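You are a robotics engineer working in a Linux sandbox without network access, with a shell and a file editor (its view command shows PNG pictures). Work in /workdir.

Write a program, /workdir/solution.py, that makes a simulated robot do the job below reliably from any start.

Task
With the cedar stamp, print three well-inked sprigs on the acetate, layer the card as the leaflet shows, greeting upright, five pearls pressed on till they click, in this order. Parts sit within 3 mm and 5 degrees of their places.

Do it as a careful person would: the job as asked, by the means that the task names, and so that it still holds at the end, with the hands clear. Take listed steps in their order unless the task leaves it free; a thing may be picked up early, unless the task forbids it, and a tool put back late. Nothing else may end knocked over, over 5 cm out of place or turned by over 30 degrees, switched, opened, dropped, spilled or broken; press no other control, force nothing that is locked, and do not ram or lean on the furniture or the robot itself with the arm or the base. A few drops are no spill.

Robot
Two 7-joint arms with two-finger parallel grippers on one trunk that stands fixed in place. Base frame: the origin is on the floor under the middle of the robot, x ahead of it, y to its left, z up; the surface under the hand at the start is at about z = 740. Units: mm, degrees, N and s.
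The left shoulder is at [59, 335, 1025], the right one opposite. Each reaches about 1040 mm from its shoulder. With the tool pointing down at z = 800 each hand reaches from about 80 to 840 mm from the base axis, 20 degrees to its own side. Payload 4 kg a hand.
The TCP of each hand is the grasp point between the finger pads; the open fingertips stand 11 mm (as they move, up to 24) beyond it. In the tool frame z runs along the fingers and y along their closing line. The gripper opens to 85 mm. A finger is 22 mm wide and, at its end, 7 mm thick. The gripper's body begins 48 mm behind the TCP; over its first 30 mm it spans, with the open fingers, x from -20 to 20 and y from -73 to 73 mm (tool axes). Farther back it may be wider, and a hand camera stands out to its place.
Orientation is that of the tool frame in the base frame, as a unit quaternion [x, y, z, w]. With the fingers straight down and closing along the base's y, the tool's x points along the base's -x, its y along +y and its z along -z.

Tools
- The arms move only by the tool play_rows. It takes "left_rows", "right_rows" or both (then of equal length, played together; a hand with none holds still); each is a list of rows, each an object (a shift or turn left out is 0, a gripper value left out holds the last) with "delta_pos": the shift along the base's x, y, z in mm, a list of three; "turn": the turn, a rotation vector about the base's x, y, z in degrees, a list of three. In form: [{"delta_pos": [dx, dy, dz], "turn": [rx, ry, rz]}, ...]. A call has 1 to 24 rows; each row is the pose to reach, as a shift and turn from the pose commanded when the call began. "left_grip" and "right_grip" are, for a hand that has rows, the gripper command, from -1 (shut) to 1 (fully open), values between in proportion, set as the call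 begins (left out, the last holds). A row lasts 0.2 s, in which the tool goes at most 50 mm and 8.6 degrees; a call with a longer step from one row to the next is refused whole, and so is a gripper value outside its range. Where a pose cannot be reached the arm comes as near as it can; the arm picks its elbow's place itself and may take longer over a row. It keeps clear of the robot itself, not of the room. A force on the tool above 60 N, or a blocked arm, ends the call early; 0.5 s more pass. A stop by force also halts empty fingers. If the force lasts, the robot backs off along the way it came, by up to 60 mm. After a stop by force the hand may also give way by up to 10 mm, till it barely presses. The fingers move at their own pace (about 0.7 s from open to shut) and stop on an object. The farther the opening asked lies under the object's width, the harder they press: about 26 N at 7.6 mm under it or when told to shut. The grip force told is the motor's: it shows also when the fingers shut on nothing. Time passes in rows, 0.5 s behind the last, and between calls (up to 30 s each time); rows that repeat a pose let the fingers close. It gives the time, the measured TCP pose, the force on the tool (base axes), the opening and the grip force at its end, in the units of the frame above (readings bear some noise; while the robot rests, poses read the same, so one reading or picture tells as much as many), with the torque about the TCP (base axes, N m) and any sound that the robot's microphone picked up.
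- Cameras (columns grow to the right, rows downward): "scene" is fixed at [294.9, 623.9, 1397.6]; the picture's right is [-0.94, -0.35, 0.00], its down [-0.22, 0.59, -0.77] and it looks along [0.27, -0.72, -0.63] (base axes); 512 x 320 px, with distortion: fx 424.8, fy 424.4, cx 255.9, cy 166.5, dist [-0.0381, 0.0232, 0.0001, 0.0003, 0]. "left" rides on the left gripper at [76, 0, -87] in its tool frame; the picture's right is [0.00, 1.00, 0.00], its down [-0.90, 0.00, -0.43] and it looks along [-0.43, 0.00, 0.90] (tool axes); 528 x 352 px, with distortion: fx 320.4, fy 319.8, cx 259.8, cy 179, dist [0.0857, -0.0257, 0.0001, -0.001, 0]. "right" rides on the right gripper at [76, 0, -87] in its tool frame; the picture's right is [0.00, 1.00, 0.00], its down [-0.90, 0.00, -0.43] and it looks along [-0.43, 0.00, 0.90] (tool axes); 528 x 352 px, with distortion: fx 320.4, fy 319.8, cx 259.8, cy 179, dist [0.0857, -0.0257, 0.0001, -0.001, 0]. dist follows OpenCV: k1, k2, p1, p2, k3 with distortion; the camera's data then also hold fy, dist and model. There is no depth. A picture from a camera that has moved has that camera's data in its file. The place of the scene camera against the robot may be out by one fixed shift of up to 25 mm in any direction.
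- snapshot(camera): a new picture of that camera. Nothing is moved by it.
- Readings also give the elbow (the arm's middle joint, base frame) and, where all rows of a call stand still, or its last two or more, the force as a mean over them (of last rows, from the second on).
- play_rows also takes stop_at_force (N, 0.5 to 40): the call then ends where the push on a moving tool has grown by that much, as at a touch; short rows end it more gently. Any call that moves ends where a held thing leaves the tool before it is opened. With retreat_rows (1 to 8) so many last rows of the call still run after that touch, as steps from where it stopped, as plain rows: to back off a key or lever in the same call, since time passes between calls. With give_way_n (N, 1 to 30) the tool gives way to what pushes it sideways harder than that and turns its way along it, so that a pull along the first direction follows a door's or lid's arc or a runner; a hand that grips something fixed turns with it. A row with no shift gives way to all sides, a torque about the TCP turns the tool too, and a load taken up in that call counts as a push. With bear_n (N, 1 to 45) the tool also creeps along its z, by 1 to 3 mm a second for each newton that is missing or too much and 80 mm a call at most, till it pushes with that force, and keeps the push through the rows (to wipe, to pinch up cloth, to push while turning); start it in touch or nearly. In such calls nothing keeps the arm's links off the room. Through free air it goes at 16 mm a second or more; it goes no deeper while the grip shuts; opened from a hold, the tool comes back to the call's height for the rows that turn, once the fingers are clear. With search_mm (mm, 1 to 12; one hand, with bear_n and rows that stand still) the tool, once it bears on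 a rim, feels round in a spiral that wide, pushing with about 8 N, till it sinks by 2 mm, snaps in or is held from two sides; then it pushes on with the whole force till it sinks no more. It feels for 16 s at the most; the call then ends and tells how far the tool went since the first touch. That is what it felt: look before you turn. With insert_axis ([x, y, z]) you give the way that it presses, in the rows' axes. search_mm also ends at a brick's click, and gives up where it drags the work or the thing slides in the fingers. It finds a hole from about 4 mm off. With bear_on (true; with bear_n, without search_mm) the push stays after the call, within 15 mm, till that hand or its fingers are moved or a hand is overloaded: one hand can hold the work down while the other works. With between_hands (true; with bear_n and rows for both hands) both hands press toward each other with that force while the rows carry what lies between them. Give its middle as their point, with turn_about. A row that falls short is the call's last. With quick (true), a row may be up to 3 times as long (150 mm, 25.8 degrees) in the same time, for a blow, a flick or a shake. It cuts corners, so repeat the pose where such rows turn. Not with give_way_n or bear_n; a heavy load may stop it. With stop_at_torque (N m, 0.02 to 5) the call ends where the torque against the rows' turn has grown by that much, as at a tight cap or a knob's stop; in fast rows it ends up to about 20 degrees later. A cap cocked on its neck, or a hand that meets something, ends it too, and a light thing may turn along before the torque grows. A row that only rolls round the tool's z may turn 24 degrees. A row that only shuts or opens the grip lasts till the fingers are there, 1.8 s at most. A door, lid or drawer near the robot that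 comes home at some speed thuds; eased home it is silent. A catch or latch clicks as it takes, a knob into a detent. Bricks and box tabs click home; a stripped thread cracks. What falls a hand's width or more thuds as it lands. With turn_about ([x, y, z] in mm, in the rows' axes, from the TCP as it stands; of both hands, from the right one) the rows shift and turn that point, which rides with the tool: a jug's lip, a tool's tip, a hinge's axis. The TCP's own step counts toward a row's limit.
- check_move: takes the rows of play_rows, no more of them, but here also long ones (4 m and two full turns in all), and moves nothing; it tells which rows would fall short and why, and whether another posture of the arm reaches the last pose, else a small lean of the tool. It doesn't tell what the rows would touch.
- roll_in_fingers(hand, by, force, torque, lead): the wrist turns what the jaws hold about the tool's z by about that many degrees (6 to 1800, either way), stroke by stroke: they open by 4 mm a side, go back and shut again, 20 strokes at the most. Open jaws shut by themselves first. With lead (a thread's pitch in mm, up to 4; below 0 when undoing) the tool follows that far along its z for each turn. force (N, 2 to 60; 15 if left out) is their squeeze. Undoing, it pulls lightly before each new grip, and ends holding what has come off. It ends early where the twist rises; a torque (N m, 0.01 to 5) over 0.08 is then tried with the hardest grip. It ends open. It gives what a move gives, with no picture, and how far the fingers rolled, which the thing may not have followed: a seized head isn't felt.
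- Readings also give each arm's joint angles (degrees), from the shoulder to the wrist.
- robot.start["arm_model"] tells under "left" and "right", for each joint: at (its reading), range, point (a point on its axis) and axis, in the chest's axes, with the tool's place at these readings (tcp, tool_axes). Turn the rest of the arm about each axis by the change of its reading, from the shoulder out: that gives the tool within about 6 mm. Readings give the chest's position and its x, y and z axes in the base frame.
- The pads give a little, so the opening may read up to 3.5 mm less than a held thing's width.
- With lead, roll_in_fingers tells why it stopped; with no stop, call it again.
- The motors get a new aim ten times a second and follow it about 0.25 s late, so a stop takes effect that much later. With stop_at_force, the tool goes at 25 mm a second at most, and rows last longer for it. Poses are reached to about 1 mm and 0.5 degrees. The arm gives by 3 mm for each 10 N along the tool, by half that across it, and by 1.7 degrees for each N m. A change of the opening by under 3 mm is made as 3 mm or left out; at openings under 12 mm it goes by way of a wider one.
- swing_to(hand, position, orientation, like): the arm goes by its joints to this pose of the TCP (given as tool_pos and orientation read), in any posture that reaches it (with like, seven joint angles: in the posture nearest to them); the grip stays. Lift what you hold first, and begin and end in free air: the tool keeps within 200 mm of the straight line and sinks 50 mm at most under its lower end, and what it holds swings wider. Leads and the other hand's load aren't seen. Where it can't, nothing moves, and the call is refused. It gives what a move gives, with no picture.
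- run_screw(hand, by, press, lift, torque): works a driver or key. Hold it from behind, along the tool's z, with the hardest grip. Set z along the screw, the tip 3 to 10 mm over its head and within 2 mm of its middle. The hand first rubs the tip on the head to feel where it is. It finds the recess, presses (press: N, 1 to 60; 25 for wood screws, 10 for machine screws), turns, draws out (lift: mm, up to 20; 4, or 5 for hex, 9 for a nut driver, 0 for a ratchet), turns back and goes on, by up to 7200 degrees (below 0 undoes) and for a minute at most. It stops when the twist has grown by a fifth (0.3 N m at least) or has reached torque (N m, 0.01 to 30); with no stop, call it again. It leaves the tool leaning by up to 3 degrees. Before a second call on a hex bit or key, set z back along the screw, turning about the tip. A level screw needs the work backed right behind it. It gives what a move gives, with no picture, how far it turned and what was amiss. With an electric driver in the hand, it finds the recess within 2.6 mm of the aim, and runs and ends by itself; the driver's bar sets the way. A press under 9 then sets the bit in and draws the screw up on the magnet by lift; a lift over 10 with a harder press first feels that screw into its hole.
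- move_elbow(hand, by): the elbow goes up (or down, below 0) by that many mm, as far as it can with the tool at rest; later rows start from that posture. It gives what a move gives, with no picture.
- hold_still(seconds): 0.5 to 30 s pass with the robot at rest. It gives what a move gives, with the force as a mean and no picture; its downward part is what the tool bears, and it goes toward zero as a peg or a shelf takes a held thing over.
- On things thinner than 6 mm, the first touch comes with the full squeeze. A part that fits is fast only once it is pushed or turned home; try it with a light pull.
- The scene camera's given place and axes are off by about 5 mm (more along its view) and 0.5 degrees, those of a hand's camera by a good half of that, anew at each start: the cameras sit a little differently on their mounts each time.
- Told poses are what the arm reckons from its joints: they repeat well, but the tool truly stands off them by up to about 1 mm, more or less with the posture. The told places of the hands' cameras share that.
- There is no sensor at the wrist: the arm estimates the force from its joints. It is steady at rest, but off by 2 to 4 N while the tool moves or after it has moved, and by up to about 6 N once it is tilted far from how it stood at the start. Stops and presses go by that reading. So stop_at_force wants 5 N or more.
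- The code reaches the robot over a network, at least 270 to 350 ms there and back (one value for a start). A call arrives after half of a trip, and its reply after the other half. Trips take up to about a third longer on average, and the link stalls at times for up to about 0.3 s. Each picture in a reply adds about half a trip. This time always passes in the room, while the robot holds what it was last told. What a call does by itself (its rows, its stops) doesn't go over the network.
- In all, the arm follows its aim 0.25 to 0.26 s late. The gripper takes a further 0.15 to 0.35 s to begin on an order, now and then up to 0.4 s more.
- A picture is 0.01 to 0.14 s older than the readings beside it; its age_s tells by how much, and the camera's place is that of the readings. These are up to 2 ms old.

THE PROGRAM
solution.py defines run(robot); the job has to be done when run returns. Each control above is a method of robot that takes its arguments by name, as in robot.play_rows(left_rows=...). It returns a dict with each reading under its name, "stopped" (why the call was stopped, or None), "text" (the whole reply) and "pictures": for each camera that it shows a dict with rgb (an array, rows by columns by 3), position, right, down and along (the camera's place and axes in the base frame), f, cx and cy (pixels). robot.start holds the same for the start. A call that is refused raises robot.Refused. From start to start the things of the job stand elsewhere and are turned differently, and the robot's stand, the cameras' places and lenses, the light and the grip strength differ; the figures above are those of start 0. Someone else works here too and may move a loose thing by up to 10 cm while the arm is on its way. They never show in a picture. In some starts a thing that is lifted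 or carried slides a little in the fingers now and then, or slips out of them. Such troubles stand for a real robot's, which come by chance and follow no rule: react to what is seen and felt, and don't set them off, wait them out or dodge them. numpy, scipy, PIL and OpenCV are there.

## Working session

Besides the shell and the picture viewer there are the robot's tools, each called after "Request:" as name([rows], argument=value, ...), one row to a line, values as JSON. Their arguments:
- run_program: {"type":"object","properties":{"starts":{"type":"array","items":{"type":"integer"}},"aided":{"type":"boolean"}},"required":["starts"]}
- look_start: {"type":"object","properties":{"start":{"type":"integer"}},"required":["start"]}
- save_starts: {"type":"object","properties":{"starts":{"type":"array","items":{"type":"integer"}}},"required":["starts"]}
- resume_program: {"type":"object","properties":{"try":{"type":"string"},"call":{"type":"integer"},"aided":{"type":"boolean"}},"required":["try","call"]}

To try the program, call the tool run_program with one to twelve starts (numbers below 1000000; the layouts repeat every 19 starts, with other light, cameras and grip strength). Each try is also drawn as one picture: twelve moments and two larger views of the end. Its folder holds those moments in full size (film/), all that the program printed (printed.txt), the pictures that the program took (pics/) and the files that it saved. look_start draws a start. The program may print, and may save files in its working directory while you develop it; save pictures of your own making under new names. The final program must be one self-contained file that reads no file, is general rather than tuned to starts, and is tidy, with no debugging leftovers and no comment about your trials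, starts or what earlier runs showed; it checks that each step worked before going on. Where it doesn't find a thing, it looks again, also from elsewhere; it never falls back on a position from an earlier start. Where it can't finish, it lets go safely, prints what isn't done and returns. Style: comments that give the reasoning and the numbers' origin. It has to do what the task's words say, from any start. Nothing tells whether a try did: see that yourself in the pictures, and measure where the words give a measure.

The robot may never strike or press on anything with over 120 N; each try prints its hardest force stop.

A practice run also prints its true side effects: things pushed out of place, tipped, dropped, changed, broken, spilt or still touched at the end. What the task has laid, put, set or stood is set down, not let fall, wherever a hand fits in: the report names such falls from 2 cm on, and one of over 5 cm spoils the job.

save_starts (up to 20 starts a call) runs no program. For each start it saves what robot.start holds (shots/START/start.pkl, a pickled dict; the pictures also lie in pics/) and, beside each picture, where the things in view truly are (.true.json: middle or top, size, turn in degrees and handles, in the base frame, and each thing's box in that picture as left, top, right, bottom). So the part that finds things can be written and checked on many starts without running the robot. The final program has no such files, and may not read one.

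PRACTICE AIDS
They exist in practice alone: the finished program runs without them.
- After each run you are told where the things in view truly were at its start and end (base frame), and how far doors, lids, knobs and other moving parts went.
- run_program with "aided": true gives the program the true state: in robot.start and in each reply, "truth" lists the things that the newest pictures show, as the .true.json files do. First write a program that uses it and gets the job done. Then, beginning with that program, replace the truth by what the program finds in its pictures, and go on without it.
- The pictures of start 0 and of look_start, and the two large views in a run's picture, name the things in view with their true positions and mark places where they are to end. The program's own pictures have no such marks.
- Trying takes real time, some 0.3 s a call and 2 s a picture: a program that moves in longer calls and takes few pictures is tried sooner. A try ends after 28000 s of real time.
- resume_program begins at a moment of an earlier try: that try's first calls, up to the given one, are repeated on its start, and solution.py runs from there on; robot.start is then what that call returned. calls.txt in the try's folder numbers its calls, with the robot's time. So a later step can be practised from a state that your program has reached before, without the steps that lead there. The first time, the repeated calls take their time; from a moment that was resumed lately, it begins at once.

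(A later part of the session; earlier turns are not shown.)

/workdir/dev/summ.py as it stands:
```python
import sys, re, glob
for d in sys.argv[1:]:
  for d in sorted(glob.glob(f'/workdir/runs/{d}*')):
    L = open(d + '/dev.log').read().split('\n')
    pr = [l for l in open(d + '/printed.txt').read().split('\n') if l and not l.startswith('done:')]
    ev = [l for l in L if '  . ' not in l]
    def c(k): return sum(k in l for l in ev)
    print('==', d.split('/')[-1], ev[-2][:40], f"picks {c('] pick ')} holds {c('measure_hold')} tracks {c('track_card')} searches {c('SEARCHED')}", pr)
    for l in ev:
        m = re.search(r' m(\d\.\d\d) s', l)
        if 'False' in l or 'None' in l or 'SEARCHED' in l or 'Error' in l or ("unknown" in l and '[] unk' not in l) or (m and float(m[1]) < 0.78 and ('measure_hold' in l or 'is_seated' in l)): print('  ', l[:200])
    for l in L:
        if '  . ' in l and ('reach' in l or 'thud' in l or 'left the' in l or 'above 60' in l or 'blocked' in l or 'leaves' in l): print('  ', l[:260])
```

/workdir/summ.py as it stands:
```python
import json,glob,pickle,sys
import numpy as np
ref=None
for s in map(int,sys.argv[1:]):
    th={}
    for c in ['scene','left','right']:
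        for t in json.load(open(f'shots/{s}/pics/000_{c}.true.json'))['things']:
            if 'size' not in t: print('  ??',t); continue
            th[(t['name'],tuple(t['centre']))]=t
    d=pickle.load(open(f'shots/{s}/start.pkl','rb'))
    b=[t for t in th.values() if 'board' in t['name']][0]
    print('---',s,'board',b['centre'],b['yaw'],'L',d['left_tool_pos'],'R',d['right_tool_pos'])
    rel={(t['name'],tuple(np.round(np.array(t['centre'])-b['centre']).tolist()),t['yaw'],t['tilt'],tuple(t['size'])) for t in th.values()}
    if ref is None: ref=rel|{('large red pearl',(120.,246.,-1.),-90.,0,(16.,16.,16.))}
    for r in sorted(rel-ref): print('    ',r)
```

```bash
cd /workdir; python dev/summ.py 019 | cut -c1-230 | awk 'BEGIN{n=0} /^==/{n=0} {if (n++<16) print}'; grep -h "look_closer" runs/019_start[13]/dev.log | grep -v "stamp\|pearl" | cut -c1-170
```

```text
== 019_start1 [498 t844] END cpu 31.877633134 picks 16 holds 32 tracks 24 searches 0 []
   [104 t214] ink => False
   [172 t344] is_past_shoulders => False
   [278 t500] is_seated holly band False [ 0.51  0.26  2.54  0.17 -0.2   1.59] m0.92 s1.00 TRUE [676.0, -91.0, 775.0] y0.0 t0 z[769.0, 781.0]
   [308 t536] is_seated holly band False [ 0.23  0.02  3.01  0.09 -0.2   1.82] m0.93 s1.00 TRUE [675.0, -91.0, 775.0] y0.0 t0 z[769.0, 781.0]
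   [353 t591] is_seated holly band False [ 0.32  1.03  2.66  0.17 -0.05  1.73] m0.97 s1.00 TRUE [675.0, -90.0, 775.0] y0.0 t0 z[769.0, 781.0]
   [315 t545]   . r 1 {'right_grip': -0.6210542398777692} [676.9, -92.0, 797.6] F [-0.2, -0.8, 1.5] w 16.3 0.1 J7 68.1 ['stopped in row 1 (right hand): the held thing left the tool; the commanded pose is now the measured one']
   [324 t557]   . r 1 {'right_grip': -0.6210542398777692} [676.9, -91.9, 797.6] F [-1.0, 0.3, 1.4] w 16.3 0.0 J7 67.6 ['stopped in row 1 (right hand): the held thing left the tool; the commanded pose is now the measured one']
== 019_start2 [592 t1042] END cpu 33.135178957 picks 7 holds 68 tracks 37 searches 0 ['the holly band could not be gripped; not done: the holly band, the greeting band, the pearls']
   [154 t333] is_past_shoulders => False
   [160 t343] is_past_shoulders => False
   [167 t354] is_past_shoulders => False
   [203 t428] is_past_shoulders => False
   [216 t445] is_past_shoulders => False
   [223 t456] is_past_shoulders => False
   [240 t482] is_past_shoulders => False
   [260 t511] is_past_shoulders => False
   [261 t514] thread => False
   [285 t549] is_past_shoulders => False
   [293 t561] is_past_shoulders => False
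   [307 t589] is_past_shoulders => False
   [341 t647] is_past_shoulders => False
   [351 t662] is_past_shoulders => False
   [363 t679] is_past_shoulders => False
== 019_start3 [429 t762] END cpu 25.311817046 picks 12 holds 29 tracks 20 searches 0 []
   [155 t315] is_past_shoulders => False
   [178 t352] is_past_shoulders => False
== 019_start4 [413 t762] END cpu 29.799903087 picks 12 holds 27 tracks 19 searches 0 []
   [233 t454] is_past_shoulders => False
   [244 t468] is_past_shoulders => False
[160 t324] look_closer green band True [ 738.53 -291.08  760.36   -0.32    0.      0.  ] m0.90 s1.00 TRUE [738.0, -290.0, 757.0] y0.0 t0 z[755.0, 760.0]
[184 t364] look_closer green band True [673.1  -91.27 757.11  -0.43   0.     0.  ] m0.88 s1.00 TRUE [672.0, -91.0, 753.0] y0.0 t0 z[751.0, 756.0]
[188 t368] look_closer red band True [ 660.62 -291.23  759.92   -0.31    0.      0.  ] m0.96 s1.00 TRUE [660.0, -290.0, 757.0] y0.0 t0 z[755.0, 760.0]
[205 t396] look_closer red band True [573.76 -90.85 756.42  -0.49   0.     0.  ] m0.92 s1.00 TRUE [573.0, -90.0, 753.0] y0.0 t0 z[751.0, 756.0]
[211 t406] look_closer acetate window True [540.86 110.18 754.47   0.06   0.     0.  ] m0.96 s0.75 TRUE [541.0, 109.0, 750.0] y0.0 t0 z[746.0, 755.0]
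[231 t435] look_closer acetate window True [620.95 -90.44 765.25  -0.12   0.     0.  ] m0.90 s0.77 TRUE [620.0, -91.0, 760.0] y0.0 t0 z[756.0, 765.0]
[237 t446] look_closer gold frame True [ 540.74 -290.87  758.73   -0.24    0.      0.  ] m0.86 s0.77 TRUE [540.0, -290.0, 757.0] y0.0 t0 z[755.0, 759.0]
[256 t473] look_closer gold frame True [620.18 -90.65 768.8   -0.48   0.     0.  ] m0.87 s0.80 TRUE [620.0, -90.0, 767.0] y0.0 t0 z[765.0, 769.0]
[260 t477] look_closer holly band True [742.97 -91.65 760.08  -0.26   0.     0.  ] m1.00 s1.00 TRUE [742.0, -90.0, 761.0] y0.0 t0 z[755.0, 767.0]
[278 t500] look_closer holly band True [676.88 -91.11 774.83  -0.34  -0.19   1.58] m0.92 s1.00 TRUE [676.0, -91.0, 775.0] y0.0 t0 z[769.0, 781.0]
[282 t504] look_closer holly band True [676.8  -90.95 775.02  -0.39  -0.33   1.48] m0.97 s1.00 TRUE [676.0, -91.0, 775.0] y0.0 t0 z[769.0, 781.0]
[308 t536] look_closer holly band True [676.29 -91.46 775.65  -0.35  -0.2    1.81] m0.93 s1.00 TRUE [675.0, -91.0, 775.0] y0.0 t0 z[769.0, 781.0]
[312 t540] look_closer holly band True [676.05 -91.38 775.05  -0.37   0.08   1.79] m0.94 s1.00 TRUE [675.0, -91.0, 775.0] y0.0 t0 z[769.0, 781.0]
[321 t551] look_closer holly band True [675.97 -91.23 775.42  -0.42  -0.18   1.89] m0.95 s1.00 TRUE [675.0, -91.0, 775.0] y0.0 t0 z[769.0, 781.0]
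[330 t563] look_closer holly band True [675.94 -91.17 775.21  -0.49  -0.57   1.63] m0.98 s1.00 TRUE [675.0, -91.0, 775.0] y0.0 t0 z[769.0, 781.0]
[353 t591] look_closer holly band True [676.14 -90.31 775.54  -0.3   -0.04   1.73] m0.97 s1.00 TRUE [675.0, -90.0, 775.0] y0.0 t0 z[769.0, 781.0]
[357 t595] look_closer holly band True [676.3  -90.71 774.9   -0.35  -0.4    1.54] m0.98 s1.00 TRUE [675.0, -90.0, 775.0] y0.0 t0 z[769.0, 781.0]
[381 t624] look_closer holly band True [676.36 -91.47 774.84  -0.81   0.     0.  ] m0.98 s1.00 TRUE [676.0, -91.0, 775.0] y-1.0 t0 z[769.0, 781.0]
[386 t635] look_closer greeting band True [495.94 -89.88 758.49   0.01   0.     0.  ] m0.99 s1.00 TRUE [495.0, -90.0, 757.0] y0.0 t0 z[755.0, 759.0]
[405 t660] look_closer greeting band True [563.93 -89.5  773.68  -0.16   0.     0.  ] m0.94 s1.00 TRUE [564.0, -90.0, 771.0] y0.0 t0 z[769.0, 773.0]
[143 t298] look_closer green band True [ 738.39 -140.27  759.07   -0.07    0.      0.  ] m0.95 s0.94 TRUE [738.0, -140.0, 757.0] y0.0 t0 z[755.0, 760.0]
[192 t376] look_closer green band True [672.79  59.37 755.96  -0.52   0.     0.  ] m0.83 s1.00 TRUE [673.0, 60.0, 753.0] y-1.0 t0 z[751.0, 756.0]
[196 t380] look_closer red band True [ 660.56 -140.43  758.75   -0.05    0.      0.  ] m0.92 s1.00 TRUE [660.0, -140.0, 757.0] y0.0 t0 z[755.0, 760.0]
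[221 t416] look_closer red band True [575.44  59.48 755.04  -0.16   0.     0.  ] m0.82 s1.00 TRUE [575.0, 59.0, 753.0] y0.0 t0 z[751.0, 756.0]
[228 t431] look_closer acetate window True [540.17 259.43 754.74   0.17   0.     0.  ] m1.00 s0.75 TRUE [540.0, 260.0, 750.0] y0.0 t0 z[746.0, 755.0]
[249 t462] look_closer acetate window True [621.1   58.87 764.77   0.16   0.     0.  ] m0.91 s0.77 TRUE [621.0, 59.0, 760.0] y0.0 t0 z[756.0, 765.0]
[254 t471] look_closer gold frame True [ 540.27 -140.18  758.48    0.18    0.      0.  ] m0.96 s0.72 TRUE [540.0, -140.0, 757.0] y0.0 t0 z[755.0, 759.0]
[273 t498] look_closer gold frame True [621.61  60.03 768.28  -0.18   0.     0.  ] m0.88 s0.77 TRUE [621.0, 60.0, 767.0] y0.0 t0 z[765.0, 769.0]
[278 t507] look_closer holly band True [742.11  60.63 761.42   0.13   0.     0.  ] m0.80 s1.00 TRUE [742.0, 60.0, 761.0] y0.0 t0 z[755.0, 767.0]
[303 t537] look_closer holly band True [676.62  59.71 774.33  -0.39   0.     0.  ] m0.93 s1.00 TRUE [677.0, 60.0, 775.0] y-1.0 t0 z[769.0, 781.0]
[308 t546] look_closer greeting band True [495.32  59.56 758.19   0.14   0.     0.  ] m0.90 s1.00 TRUE [495.0, 60.0, 757.0] y0.0 t0 z[755.0, 759.0]
[328 t571] look_closer greeting band True [565.55  58.76 773.24   0.36   0.     0.  ] m0.99 s1.00 TRUE [565.0, 59.0, 771.0] y0.0 t0 z[769.0, 773.0]
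```

```bash
cd /workdir && grep -v '  \. ' runs/019_start2/dev.log | grep -v '] look [0-9]' | awk '/^\[(37|13[0-9]|14[0-9]|15[0-9]|16[0-9]|17[0-9]|18[0-9]|19[0-9]|20[0-9]|21[0-9]) /' | grep -v "spot [sp]" | cut -c1-215 | head -56; awk '/^\[(10[0-5]) /' runs/019_start1/dev.log | cut -c1-170
```

```text
[37 t93] calibrate_on_card left err [-0.21  0.86 -1.32 -0.01 -0.09  0.01] card [620.52  59.34 751.1   -0.22   0.     0.  ] wood [143.82 130.16 106.63] spots 131
[37 t93] spot ink pad True [566.81 437.6  745.13  -0.17  -0.04   0.3 ] m0.83 s1.00 
[37 t93] spot green band True [ 739.33 -140.67  755.86    0.3     0.7     0.55] m0.88 s0.63 TRUE [738.0, -140.0, 757.0] y0.0 t0 z[755.0, 760.0]
[37 t93] spot red band True [ 660.17 -140.37  756.19   -0.07    0.37   -0.54] m0.79 s0.62 TRUE [660.0, -140.0, 757.0] y0.0 t0 z[755.0, 760.0]
[37 t93] spot acetate window True [541.   259.85 753.83  -0.19   0.14  -0.07] m1.00 s1.00 TRUE [540.0, 260.0, 750.0] y0.0 t0 z[746.0, 755.0]
[37 t93] spot gold frame True [ 539.46 -140.    756.71   -0.11    0.7     0.16] m1.00 s0.61 TRUE [540.0, -140.0, 757.0] y0.0 t0 z[755.0, 759.0]
[37 t93] spot holly band True [717.29  83.4  755.01   4.3    0.08  -1.88] m1.00 s1.00 TRUE [717.0, 84.0, 757.0] y4.0 t4 z[746.0, 768.0]
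[37 t93] spot greeting band True [491.72  59.69 753.28   0.41   1.25  -0.78] m1.00 s0.63 TRUE [495.0, 60.0, 757.0] y0.0 t0 z[755.0, 759.0]
[37 t93] get_bearings [] unknown
[37 t93] plan stamp left [  0.     0.    11.18 180.     0.     0.  ]
[37 t93] plan stamp left [  0.     0.    11.18 180.     0.     0.  ]
[136 t303] plan green band right [  0.    -4.89  17.49 -90.    12.     0.  ]
[140 t311] spot green band True [ 737.76 -139.63  759.5    -0.03   -0.54   -0.04] m0.97 s1.00 TRUE [738.0, -140.0, 757.0] y0.0 t0 z[755.0, 760.0]
[142 t314] look_closer green band True [ 737.56 -139.51  759.5    -0.03    0.      0.  ] m0.96 s0.94 TRUE [738.0, -140.0, 757.0] y0.0 t0 z[755.0, 760.0]
[146 t321] pick green band right hold [ -1.19   0.15 -18.16  90.05   0.   -12.17] sq 16.5
[149 t325] measure_hold green band True [ -0.9   -0.26 -19.32  89.9    0.16 -12.02] m0.97 s0.56 n99 at [672.74  59.02 792.9   -0.14] TRUE [673.0, 58.0, 793.0] y0.0 t0 z[790.0, 795.0]
[149 t325] track_card True [619.5   59.99 750.49   0.    -0.    -0.01] m0.85 s0.64 TRUE [620.0, 60.0, 764.0] y0.0 t0 z[746.0, 782.0]
[154 t333] measure_hold green band True [ -1.4   -0.19 -17.04  89.81   0.31 -12.16] m0.96 s0.54 n100 at [672.24  59.52 778.03   0.15] TRUE [673.0, 59.0, 775.0] y0.0 t0 z[772.0, 777.0]
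[154 t333] is_past_shoulders => False
[156 t336] measure_hold green band True [ -0.99  -0.29 -18.84  89.96  -0.09 -12.13] m0.95 s0.55 n101 at [672.45  59.59 790.28   0.22] TRUE [673.0, 59.0, 789.0] y0.0 t0 z[786.0, 791.0]
[156 t336] track_card True [619.35  60.06 751.42  -0.07  -0.    -0.01] m0.87 s0.63 TRUE [620.0, 60.0, 764.0] y0.0 t0 z[746.0, 782.0]
[160 t343] measure_hold green band True [ -1.4   -0.19 -16.87  89.81   0.48 -12.01] m0.99 s0.54 n102 at [672.41  59.41 778.6   -0.34] TRUE [673.0, 59.0, 775.0] y0.0 t0 z[773.0, 778.0]
[160 t343] is_past_shoulders => False
[162 t345] measure_hold green band True [ -1.02  -0.27 -18.89  89.97  -0.03 -12.19] m1.00 s0.55 n103 at [672.22  59.35 791.14  -0.28] TRUE [673.0, 59.0, 790.0] y0.0 t0 z[787.0, 792.0]
[162 t345] track_card True [619.51  59.92 751.38  -0.12   0.    -0.01] m0.83 s0.63 TRUE [620.0, 59.0, 764.0] y0.0 t0 z[746.0, 782.0]
[167 t354] measure_hold green band True [ -1.39  -0.2  -16.73  89.75   0.7  -11.93] m0.97 s0.54 n104 at [673.04  59.84 779.82   0.03] TRUE [674.0, 59.0, 776.0] y0.0 t0 z[773.0, 779.0]
[167 t354] is_past_shoulders => False
[169 t356] measure_hold green band True [ -0.93  -0.27 -19.06  89.83   0.56 -12.09] m0.94 s0.56 n105 at [673.07  59.31 789.86   0.07] TRUE [674.0, 59.0, 789.0] y0.0 t0 z[786.0, 791.0]
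[169 t356] track_card True [619.56  60.02 751.1   -0.13  -0.    -0.01] m0.88 s0.64 TRUE [620.0, 59.0, 764.0] y0.0 t0 z[746.0, 782.0]
[173 t363] measure_hold green band True [ -1.42  -0.19 -16.74  89.71   0.95 -12.13] m0.95 s0.54 n106 at [672.19  60.7  777.29   0.03] TRUE [673.0, 60.0, 774.0] y0.0 t1 z[771.0, 777.0]
[173 t363] is_past_shoulders => True
[176 t373] measure_hold green band True [ -0.92  -0.25 -19.07  89.79   0.79 -12.06] m0.96 s0.56 n107 at [671.98  60.55 790.31  -0.44] TRUE [673.0, 60.0, 790.0] y0.0 t1 z[787.0, 793.0]
[176 t373] track_card True [619.2   60.04 750.29  -0.08  -0.01  -0.01] m0.84 s0.64 TRUE [620.0, 60.0, 764.0] y0.0 t0 z[746.0, 782.0]
[181 t381] measure_hold green band True [ -1.3   -0.19 -17.3   89.73   0.88 -12.02] m0.96 s0.54 n108 at [670.96  59.76 776.95   0.03] TRUE [672.0, 59.0, 774.0] y0.0 t1 z[771.0, 777.0]
[181 t381] is_past_shoulders => True
[184 t390] measure_hold green band True [ -0.96  -0.28 -18.87  89.92   0.25 -12.11] m0.94 s0.55 n109 at [671.02  59.35 790.54   0.07] TRUE [672.0, 59.0, 789.0] y0.0 t1 z[786.0, 792.0]
[184 t390] track_card True [618.24  59.54 751.01  -0.01   0.01  -0.01] m0.88 s0.64 TRUE [619.0, 59.0, 764.0] y0.0 t0 z[746.0, 782.0]
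[188 t398] measure_hold green band True [ -1.41  -0.2  -16.62  89.72   0.78 -12.07] m0.87 s0.54 n110 at [670.57  58.55 777.41  -0.01] TRUE [671.0, 58.0, 774.0] y0.0 t1 z[771.0, 777.0]
[188 t398] is_past_shoulders => True
[192 t409] measure_hold green band True [ -1.11  -0.25 -18.59  89.86   0.37 -12.55] m0.92 s0.54 n111 at [670.83  58.75 790.42   0.06] TRUE [671.0, 58.0, 789.0] y0.0 t1 z[786.0, 792.0]
[192 t409] track_card True [619.01  59.39 750.84  -0.01  -0.    -0.01] m0.79 s0.61 TRUE [619.0, 59.0, 764.0] y0.0 t0 z[746.0, 782.0]
[198 t420] measure_hold green band True [ -0.99  -0.34 -18.3   89.96   0.2  -12.21] m0.95 s0.54 n112 at [673.13  59.3  793.16   0.1 ] TRUE [674.0, 59.0, 791.0] y0.0 t1 z[788.0, 794.0]
[198 t420] track_card True [618.98  59.25 751.2   -0.02   0.    -0.  ] m0.88 s0.64 TRUE [620.0, 59.0, 764.0] y0.0 t0 z[746.0, 782.0]
[203 t428] measure_hold green band True [ -1.28  -0.32 -17.5   90.23  -1.   -12.66] m0.89 s0.54 n113 at [672.85  60.41 779.08   0.16] TRUE [674.0, 60.0, 776.0] y0.0 t0 z[774.0, 779.0]
[203 t428] is_past_shoulders => False
[205 t430] measure_hold green band True [ -0.92  -0.32 -18.58  90.21  -1.17 -12.14] m0.96 s0.54 n114 at [672.24  60.29 789.92   0.08] TRUE [673.0, 60.0, 788.0] y0.0 t0 z[785.0, 791.0]
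[205 t430] track_card True [618.95  59.25 751.34  -0.01   0.    -0.02] m0.88 s0.63 TRUE [620.0, 59.0, 764.0] y0.0 t0 z[746.0, 782.0]
[216 t445] measure_hold green band True [ -1.42  -0.26 -16.52  89.98  -0.23 -12.32] m0.99 s0.54 n115 at [671.7   61.01 780.17  -0.05] TRUE [672.0, 60.0, 777.0] y0.0 t1 z[774.0, 780.0]
[216 t445] is_past_shoulders => False
[218 t448] measure_hold green band True [ -0.93  -0.26 -18.76  89.99  -0.22 -12.31] m0.96 s0.54 n116 at [671.94  60.21 788.56  -0.09] TRUE [673.0, 60.0, 787.0] y0.0 t1 z[784.0, 791.0]
[218 t448] track_card True [618.97  59.17 751.09  -0.    -0.01  -0.01] m0.81 s0.61 TRUE [620.0, 59.0, 764.0] y0.0 t0 z[746.0, 782.0]
[100 t209]   . l 23 {'bear_n': 16} [528.6, 110.4, 782.0] F [-2.3, 5.0, 14.2] w 36.1 40.9 J7 -4.2 
[101 t211]   . l 6  [528.0, 110.8, 796.4] F [-1.0, 1.4, -2.8] w 36.1 40.8 J7 -4.7 
[101 t211] press_sprig => True
[102 t212]   . l 1  [527.6, 110.0, 808.0] F [-0.2, 1.1, -2.7] w 36.1 40.5 J7 -5.3 
[103 t214]   . l 6  [566.6, 289.9, 808.0] F [1.0, 1.5, -0.2] w 36.1 40.7 J7 14.7 
[104 t214] look 20 left
[104 t214] measure_hold stamp True [  -0.49    0.35  -16.01 -178.95   -0.03    0.16] m1.00 s1.00 n135 at [566.94 289.73 791.98  -0.  ] TRUE [567.0, 289.0, 780.0] y89.0 t1
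[104 t214] ink => False
[105 t216]   . l 1  [566.6, 289.6, 811.8] F [-0.5, 0.3, -1.9] w 36.1 40.5 J7 14.4 
```

```bash
cd /workdir && grep -n holly runs/019_start2/dev.log | tail -26 | head -8 | cut -c1-200; n=$(grep -n "plan holly" runs/019_start2/dev.log | head -1 | cut -d: -f1); sed -n "$n,+22p" runs/019_start2/dev.log | cut -c1-200
```

```text
45:[37 t93] spot holly band True [717.29  83.4  755.01   4.3    0.08  -1.88] m1.00 s1.00 TRUE [717.0, 84.0, 757.0] y4.0 t4 z[746.0, 768.0]
735:[529 t949] plan holly band left [ -0.     1.67  19.33 -90.    -4.     0.  ]
739:[532 t957] spot holly band True [717.17  84.21 755.37   4.17  -0.06  -3.32] m1.00 s1.00 TRUE [717.0, 84.0, 757.0] y4.0 t4 z[746.0, 768.0]
742:[534 t959] look_closer holly band True [717.08  84.58 756.     4.17  -0.16  -3.32] m0.94 s1.00 TRUE [717.0, 84.0, 757.0] y4.0 t4 z[746.0, 768.0]
746:[537 t964] plan holly band left [ -0.     1.67  19.33 -90.    -4.     0.  ]
749:[539 t966] spot holly band True [717.05  84.69 755.36   4.19  -0.12  -3.04] m1.00 s1.00 TRUE [717.0, 84.0, 757.0] y4.0 t4 z[746.0, 768.0]
752:[541 t968] look_closer holly band True [717.31  84.62 755.5    4.17  -0.48  -3.27] m0.96 s1.00 TRUE [717.0, 84.0, 757.0] y4.0 t4 z[746.0, 768.0]
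756:[544 t974] plan holly band left [ -0.     1.67  19.33 -90.    -4.     0.  ]
[529 t949] plan holly band left [ -0.     1.67  19.33 -90.    -4.     0.  ]
[530 t955]   . l 22 {'left_grip': -0.19294117647058828} [698.6, 82.7, 830.7] F [2.0, -0.5, -0.4] w 34.9 0.2 J7 -82.5 
[531 t957]   . l 3 {'left_grip': -0.19294117647058828} [716.9, 85.5, 829.8] F [2.7, -1.7, 0.5] w 34.9 0.0 J7 -103.7 
[532 t957] look 104 left
[532 t957] spot holly band True [717.17  84.21 755.37   4.17  -0.06  -3.32] m1.00 s1.00 TRUE [717.0, 84.0, 757.0] y4.0 t4 z[746.0, 768.0]
[533 t959]   . l 3  [717.5, 87.3, 791.6] F [-0.5, -1.0, -0.3] w 34.9 0.0 J7 -101.2 
[534 t959] look 105 left
[534 t959] look_closer holly band True [717.08  84.58 756.     4.17  -0.16  -3.32] m0.94 s1.00 TRUE [717.0, 84.0, 757.0] y4.0 t4 z[746.0, 768.0]
[535 t960]   . l 1  [716.8, 87.1, 784.3] F [0.4, 0.0, 1.7] w 34.3 0.1 J7 -100.9 
[536 t963]   . l 7 {'stop_at_force': 6} [717.4, 87.5, 779.3] F [0.3, 0.7, 6.1] w 34.9 0.1 J7 -100.8 
[537 t964]   . l 4  [716.4, 87.8, 829.7] F [1.4, -0.7, -1.5] w 34.9 0.1 J7 -102.6 
[537 t964] plan holly band left [ -0.     1.67  19.33 -90.    -4.     0.  ]
[538 t966]   . l 1 {'left_grip': -0.19294117647058828} [716.8, 87.6, 830.5] F [1.3, -0.7, -1.8] w 34.9 0.0 J7 -102.2 
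[539 t966] look 106 left
[539 t966] spot holly band True [717.05  84.69 755.36   4.19  -0.12  -3.04] m1.00 s1.00 TRUE [717.0, 84.0, 757.0] y4.0 t4 z[746.0, 768.0]
[540 t968]   . l 3  [717.4, 86.7, 791.0] F [1.2, -0.5, -0.1] w 34.9 0.1 J7 -101.2 
[541 t968] look 107 left
[541 t968] look_closer holly band True [717.31  84.62 755.5    4.17  -0.48  -3.27] m0.96 s1.00 TRUE [717.0, 84.0, 757.0] y4.0 t4 z[746.0, 768.0]
[542 t970]   . l 1  [716.4, 87.5, 783.9] F [2.5, 0.3, -0.6] w 34.9 0.1 J7 -101.3 
[543 t972]   . l 7 {'stop_at_force': 6} [718.2, 87.3, 778.7] F [0.6, 0.6, 4.1] w 34.9 0.9 J7 -100.8 
[544 t974]   . l 4  [717.2, 88.1, 830.2] F [1.9, 1.4, -0.9] w 34.9 0.1 J7 -102.2 
[544 t974] plan holly band left [ -0.     1.67  19.33 -90.    -4.     0.  ]
[545 t975]   . l 1 {'left_grip': -0.19294117647058828} [717.4, 86.5, 830.0] F [1.6, 0.8, -0.9] w 34.9 0.2 J7 -102.3 
```

```bash
cd /workdir; ls; ls dev src; wc -l src/*.py; cat src/a.py src/b.py
```

```text
build.sh
dev
pics
runs
shots
solution.py
src
start0
summ.py
dev:
col.py
hook.py
leaf.py
lib0.py
m1.py
m2.py
m3.py
mont.py
sub.py
summ.py
t0.py
t1.py
t2.py
t3.py
t4.py
t5.py
t6.py
t7.py
t8.py
t9.py
u1.py
u2.py
u3.py
u4.py
u5.py
v0.py
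x_grip.py
x_pearl.py
x_settle.py
z1.py
z2.py

src:
a.py
b.py
c.py
d.py
e.py
  118 src/a.py
  104 src/b.py
  416 src/c.py
  154 src/d.py
  546 src/e.py
 1338 total
"""Window card: stamp three sprigs, stack the layers on the pegs, press five pearls on.

Everything is found with the hand cameras. A colour template gives a thing's rough
place, and its known outline, fitted to the picture's edges, gives its pose. The holes
leave under 1 mm of play round the pegs, so a held layer and the card are measured in
one picture, where most errors of camera and arm cancel.

Units are mm, degrees and N. A pose is a 4 x 4 matrix in the base frame. A thing's own
frame has its origin in the middle of its top face, x towards the card's upper edge,
y to the card's left and z up. A hand's frame is the tool's, turned so that z points up
as well: the fingers close along y, and the camera looks towards +x.
"""
import functools
import itertools
from dataclasses import dataclass

import cv2
import numpy as np
from scipy.ndimage import gaussian_filter1d, median_filter
from scipy.spatial import cKDTree
from scipy.spatial.transform import Rotation

inv = np.linalg.inv
norm = np.linalg.norm


class Trouble(Exception):
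    """A step could not be done; the text says why."""


class Dropped(Trouble):
    """What the hand held is gone."""


# ---------------------------------------------------------------- poses

def pose(x=0.0, y=0.0, z=0.0, yaw=0.0, pitch=0.0, roll=0.0):
    matrix = np.eye(4)
    matrix[:3, :3] = Rotation.from_euler("ZYX", [yaw, pitch, roll], degrees=True).as_matrix()
    matrix[:3, 3] = x, y, z
    return matrix


def from_vector(vector):
    """The pose for a shift and a rotation vector."""
    matrix = np.eye(4)
    matrix[:3, :3] = cv2.Rodrigues(np.radians(np.asarray(vector[3:6], float)))[0]
    matrix[:3, 3] = vector[:3]
    return matrix


def to_vector(matrix):
    return np.r_[matrix[:3, 3], Rotation.from_matrix(matrix[:3, :3]).as_rotvec(degrees=True)]


def carry(frame, points):
    """Points given in a frame, in that frame's parent."""
    return np.asarray(points, float) @ frame[:3, :3].T + frame[:3, 3]


def shifted(frame, x=0.0, y=0.0, z=0.0):
    """A pose moved along the base's axes."""
    return pose(x, y, z) @ frame


def wrap(angle):
    return (angle + 180) % 360 - 180


def yaw_of(frame):
    return np.degrees(np.arctan2(frame[1, 0], frame[0, 0]))


def tilt_of(frame):
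    return np.degrees(np.arccos(np.clip(frame[2, 2], -1, 1)))


def levelled(frame, z=None):
    return pose(frame[0, 3], frame[1, 3], frame[2, 3] if z is None else z, yaw_of(frame))


def gap(first, second):
    """How far two poses are apart: (mm, degrees)."""
    vector = to_vector(inv(first) @ second)
    return norm(vector[:3]), norm(vector[3:])


def grid(half_x, half_y, step, z=0.0):
    """Points of a plane, as rows along x and columns along y, centred on the origin."""
    xs, ys = (np.arange(-int(half / step), int(half / step) + 1) * step for half in (half_x, half_y))
    x, y = np.meshgrid(xs, ys, indexing="ij")
    return np.dstack([x, y, np.full(x.shape, z)])


def in_box(points, x, y, half_x, half_y):
    return (abs(points[..., 0] - x) <= half_x) & (abs(points[..., 1] - y) <= half_y)


def least_squares(misfit, prior, start, noise, rounds=4):
    """Gauss-Newton. Misfits well beyond the noise lose their weight; priors never do.

    The errors along an outline are far from independent, so however many samples there
    are, they count as 30.
    """
    def both(x):
        return np.r_[misfit(x) / noise, prior(x)]

    x = np.array(start, float)
    count = len(misfit(x))
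    for _ in range(rounds):
        errors = both(x)
        slopes = np.array([both(x + 0.02 * axis) - errors for axis in np.eye(len(x))]).T / 0.02
        weights = np.ones(len(errors))
        weights[:count] = min(1, 30 / max(count, 1)) / (1 + (errors[:count] / 2) ** 2) ** 2
        weighted = slopes.T * weights
        x -= np.linalg.solve(weighted @ slopes, weighted @ errors)
    return x


# ---------------------------------------------------------------- pictures

def tip_length(opening):
    """How far the fingertips stand beyond the TCP; they swing back as they open."""
    return np.interp(opening, [0, 20, 30, 42.5, 60, 85.3], [23.9, 24, 23.5, 22.2, 18.7, 10.8])


class Camera:
    """A hand camera: how it really sits on its hand, and how it sees the board's wood."""

    def __init__(self, data, hand):
        self.on_hand = inv(hand) @ self.told_pose(data)
        self.error = np.zeros(6)
        self.wood = None
        self.notes = None  # the card's printed notes as this camera sees them

    @staticmethod
    def told_pose(data):
        frame = pose(*data["position"])
        axes = np.array([data["right"], data["down"], data["along"]]).T
        frame[:3, :3] = Rotation.from_matrix(axes).as_matrix()
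        return frame

    def learn_wood(self, pictures):
        """The commonest warm colour is the board. Colours taken against it hold in any light."""
        logs = np.concatenate([picture.logs[picture.clear > 0] for picture in pictures])
        warm = logs[(logs[:, 0] > logs[:, 1]) & (logs[:, 1] > logs[:, 2] + 0.05) & (logs[:, 1] > 4)]
        if len(warm) < 1000:
            raise Trouble("the board is not in view")
        hues = -np.diff(warm, axis=1)
        counts, *bins = np.histogram2d(*hues.T, bins=40, range=[[0, 0.8], [0, 0.8]])
        peak = np.unravel_index(cv2.GaussianBlur(counts, (0, 0), 1.5).argmax(), counts.shape)
        near = norm(hues - [edges[k] + 0.01 for edges, k in zip(bins, peak)], axis=1) < 0.06
        self.wood = np.median(warm[near], axis=0)


class Picture:
    """One picture, looked up by points in space. The hand's own fingers count as unseen."""

    def __init__(self, data, camera, tcp, opening):
        self.camera = camera
        # The camera's axes are told more finely than the tool's, but its place lies about
        # 1 mm off the arm's readings, and moves go by those.
        self.told = camera.told_pose(data)
        self.hand = self.told @ inv(camera.on_hand)
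        self.hand[:3, 3] = tcp
        self.focal = np.array([data["f"], data.get("fy", data["f"])])
        self.centre = np.array([data["cx"], data["cy"]])
        self.lens = data.get("dist", np.zeros(5))
        self.rgb = cv2.GaussianBlur(data["rgb"].astype(np.float32), (0, 0), 0.6)
        self.logs = np.log(self.rgb + 4)
        self.clear = np.zeros(self.rgb.shape[:2], np.uint8)
        self.clear[2:-2, 2:-2] = 1
        self.hide_fingers(opening)

    @property
    def eye(self):
        return self.hand @ self.camera.on_hand @ from_vector(self.camera.error)

    def project(self, points, eye=None):
        eye = self.eye if eye is None else eye
        x, y, depth = np.moveaxis((np.asarray(points, float) - eye[:3, 3]) @ eye[:3, :3], -1, 0)
        x, y = x / np.maximum(depth, 1), y / np.maximum(depth, 1)
        k1, k2, p1, p2, k3 = self.lens
        r = np.minimum(x * x + y * y, 2)  # the lens polynomial folds back outside the picture
        bulge = 1 + r * (k1 + r * (k2 + r * k3))
        return np.stack([x * bulge + 2 * p1 * x * y + p2 * (r + 2 * x * x),
                         y * bulge + 2 * p2 * x * y + p1 * (r + 2 * y * y)], -1) * self.focal + self.centre

    def hide(self, corners):
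        """Counts all that lies behind a convex body as unseen."""
        cv2.fillConvexPoly(self.clear, cv2.convexHull(np.round(self.project(corners)).astype(np.int32)), 0)

    def hide_fingers(self, opening):
        inner, tip = opening / 2 - 0.5, tip_length(opening)
        # Cross-sections (half width, y from, y to, depth) of finger and link, with 1 mm to spare.
        finger = [(10, inner, inner + 9, tip + 1), (12, inner, inner + 9, tip - 3),
                  (9, inner, inner + 16, tip - 5), (12, inner, inner + 15, tip - 39)]
        link = [(13, inner + 3, inner + 24, tip - 41), (19, 8 + inner / 4, 52 + inner / 2, -52)]
        for side, sections in itertools.product((-1, 1), (finger, link)):
            self.hide(carry(self.hand, [(x, side * y, -depth) for half, *ys, depth in sections
                                        for x in (-half, half) for y in ys]))

    def at_height(self, frame, z):
        """A pose slid along its line of sight to another height."""
        ray = frame[:3, 3] - self.eye[:3, 3]
        return shifted(frame, *(ray * (z - frame[2, 3]) / ray[2]))

    def at(self, image, pixels):
        """An image of this picture's size, read at any array of pixel positions."""
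        rows = np.clip(pixels, -50, 5000).astype(np.float32).reshape(pixels.shape[0], -1, 2)
        values = cv2.remap(image, rows, None, cv2.INTER_LINEAR)
        return values.reshape(pixels.shape[:-1] + image.shape[2:])

    def colours(self, points):
        """(lightness, red over green, green over blue) as logarithms against the wood, and
        whether each point is in view."""
        return self.colours_at(self.project(points))

    def colours_at(self, pixels):
        logs = self.at(self.logs, pixels) - self.camera.wood
        return np.concatenate([logs.mean(-1, keepdims=True), -np.diff(logs)], -1), self.at(self.clear, pixels) > 0
```

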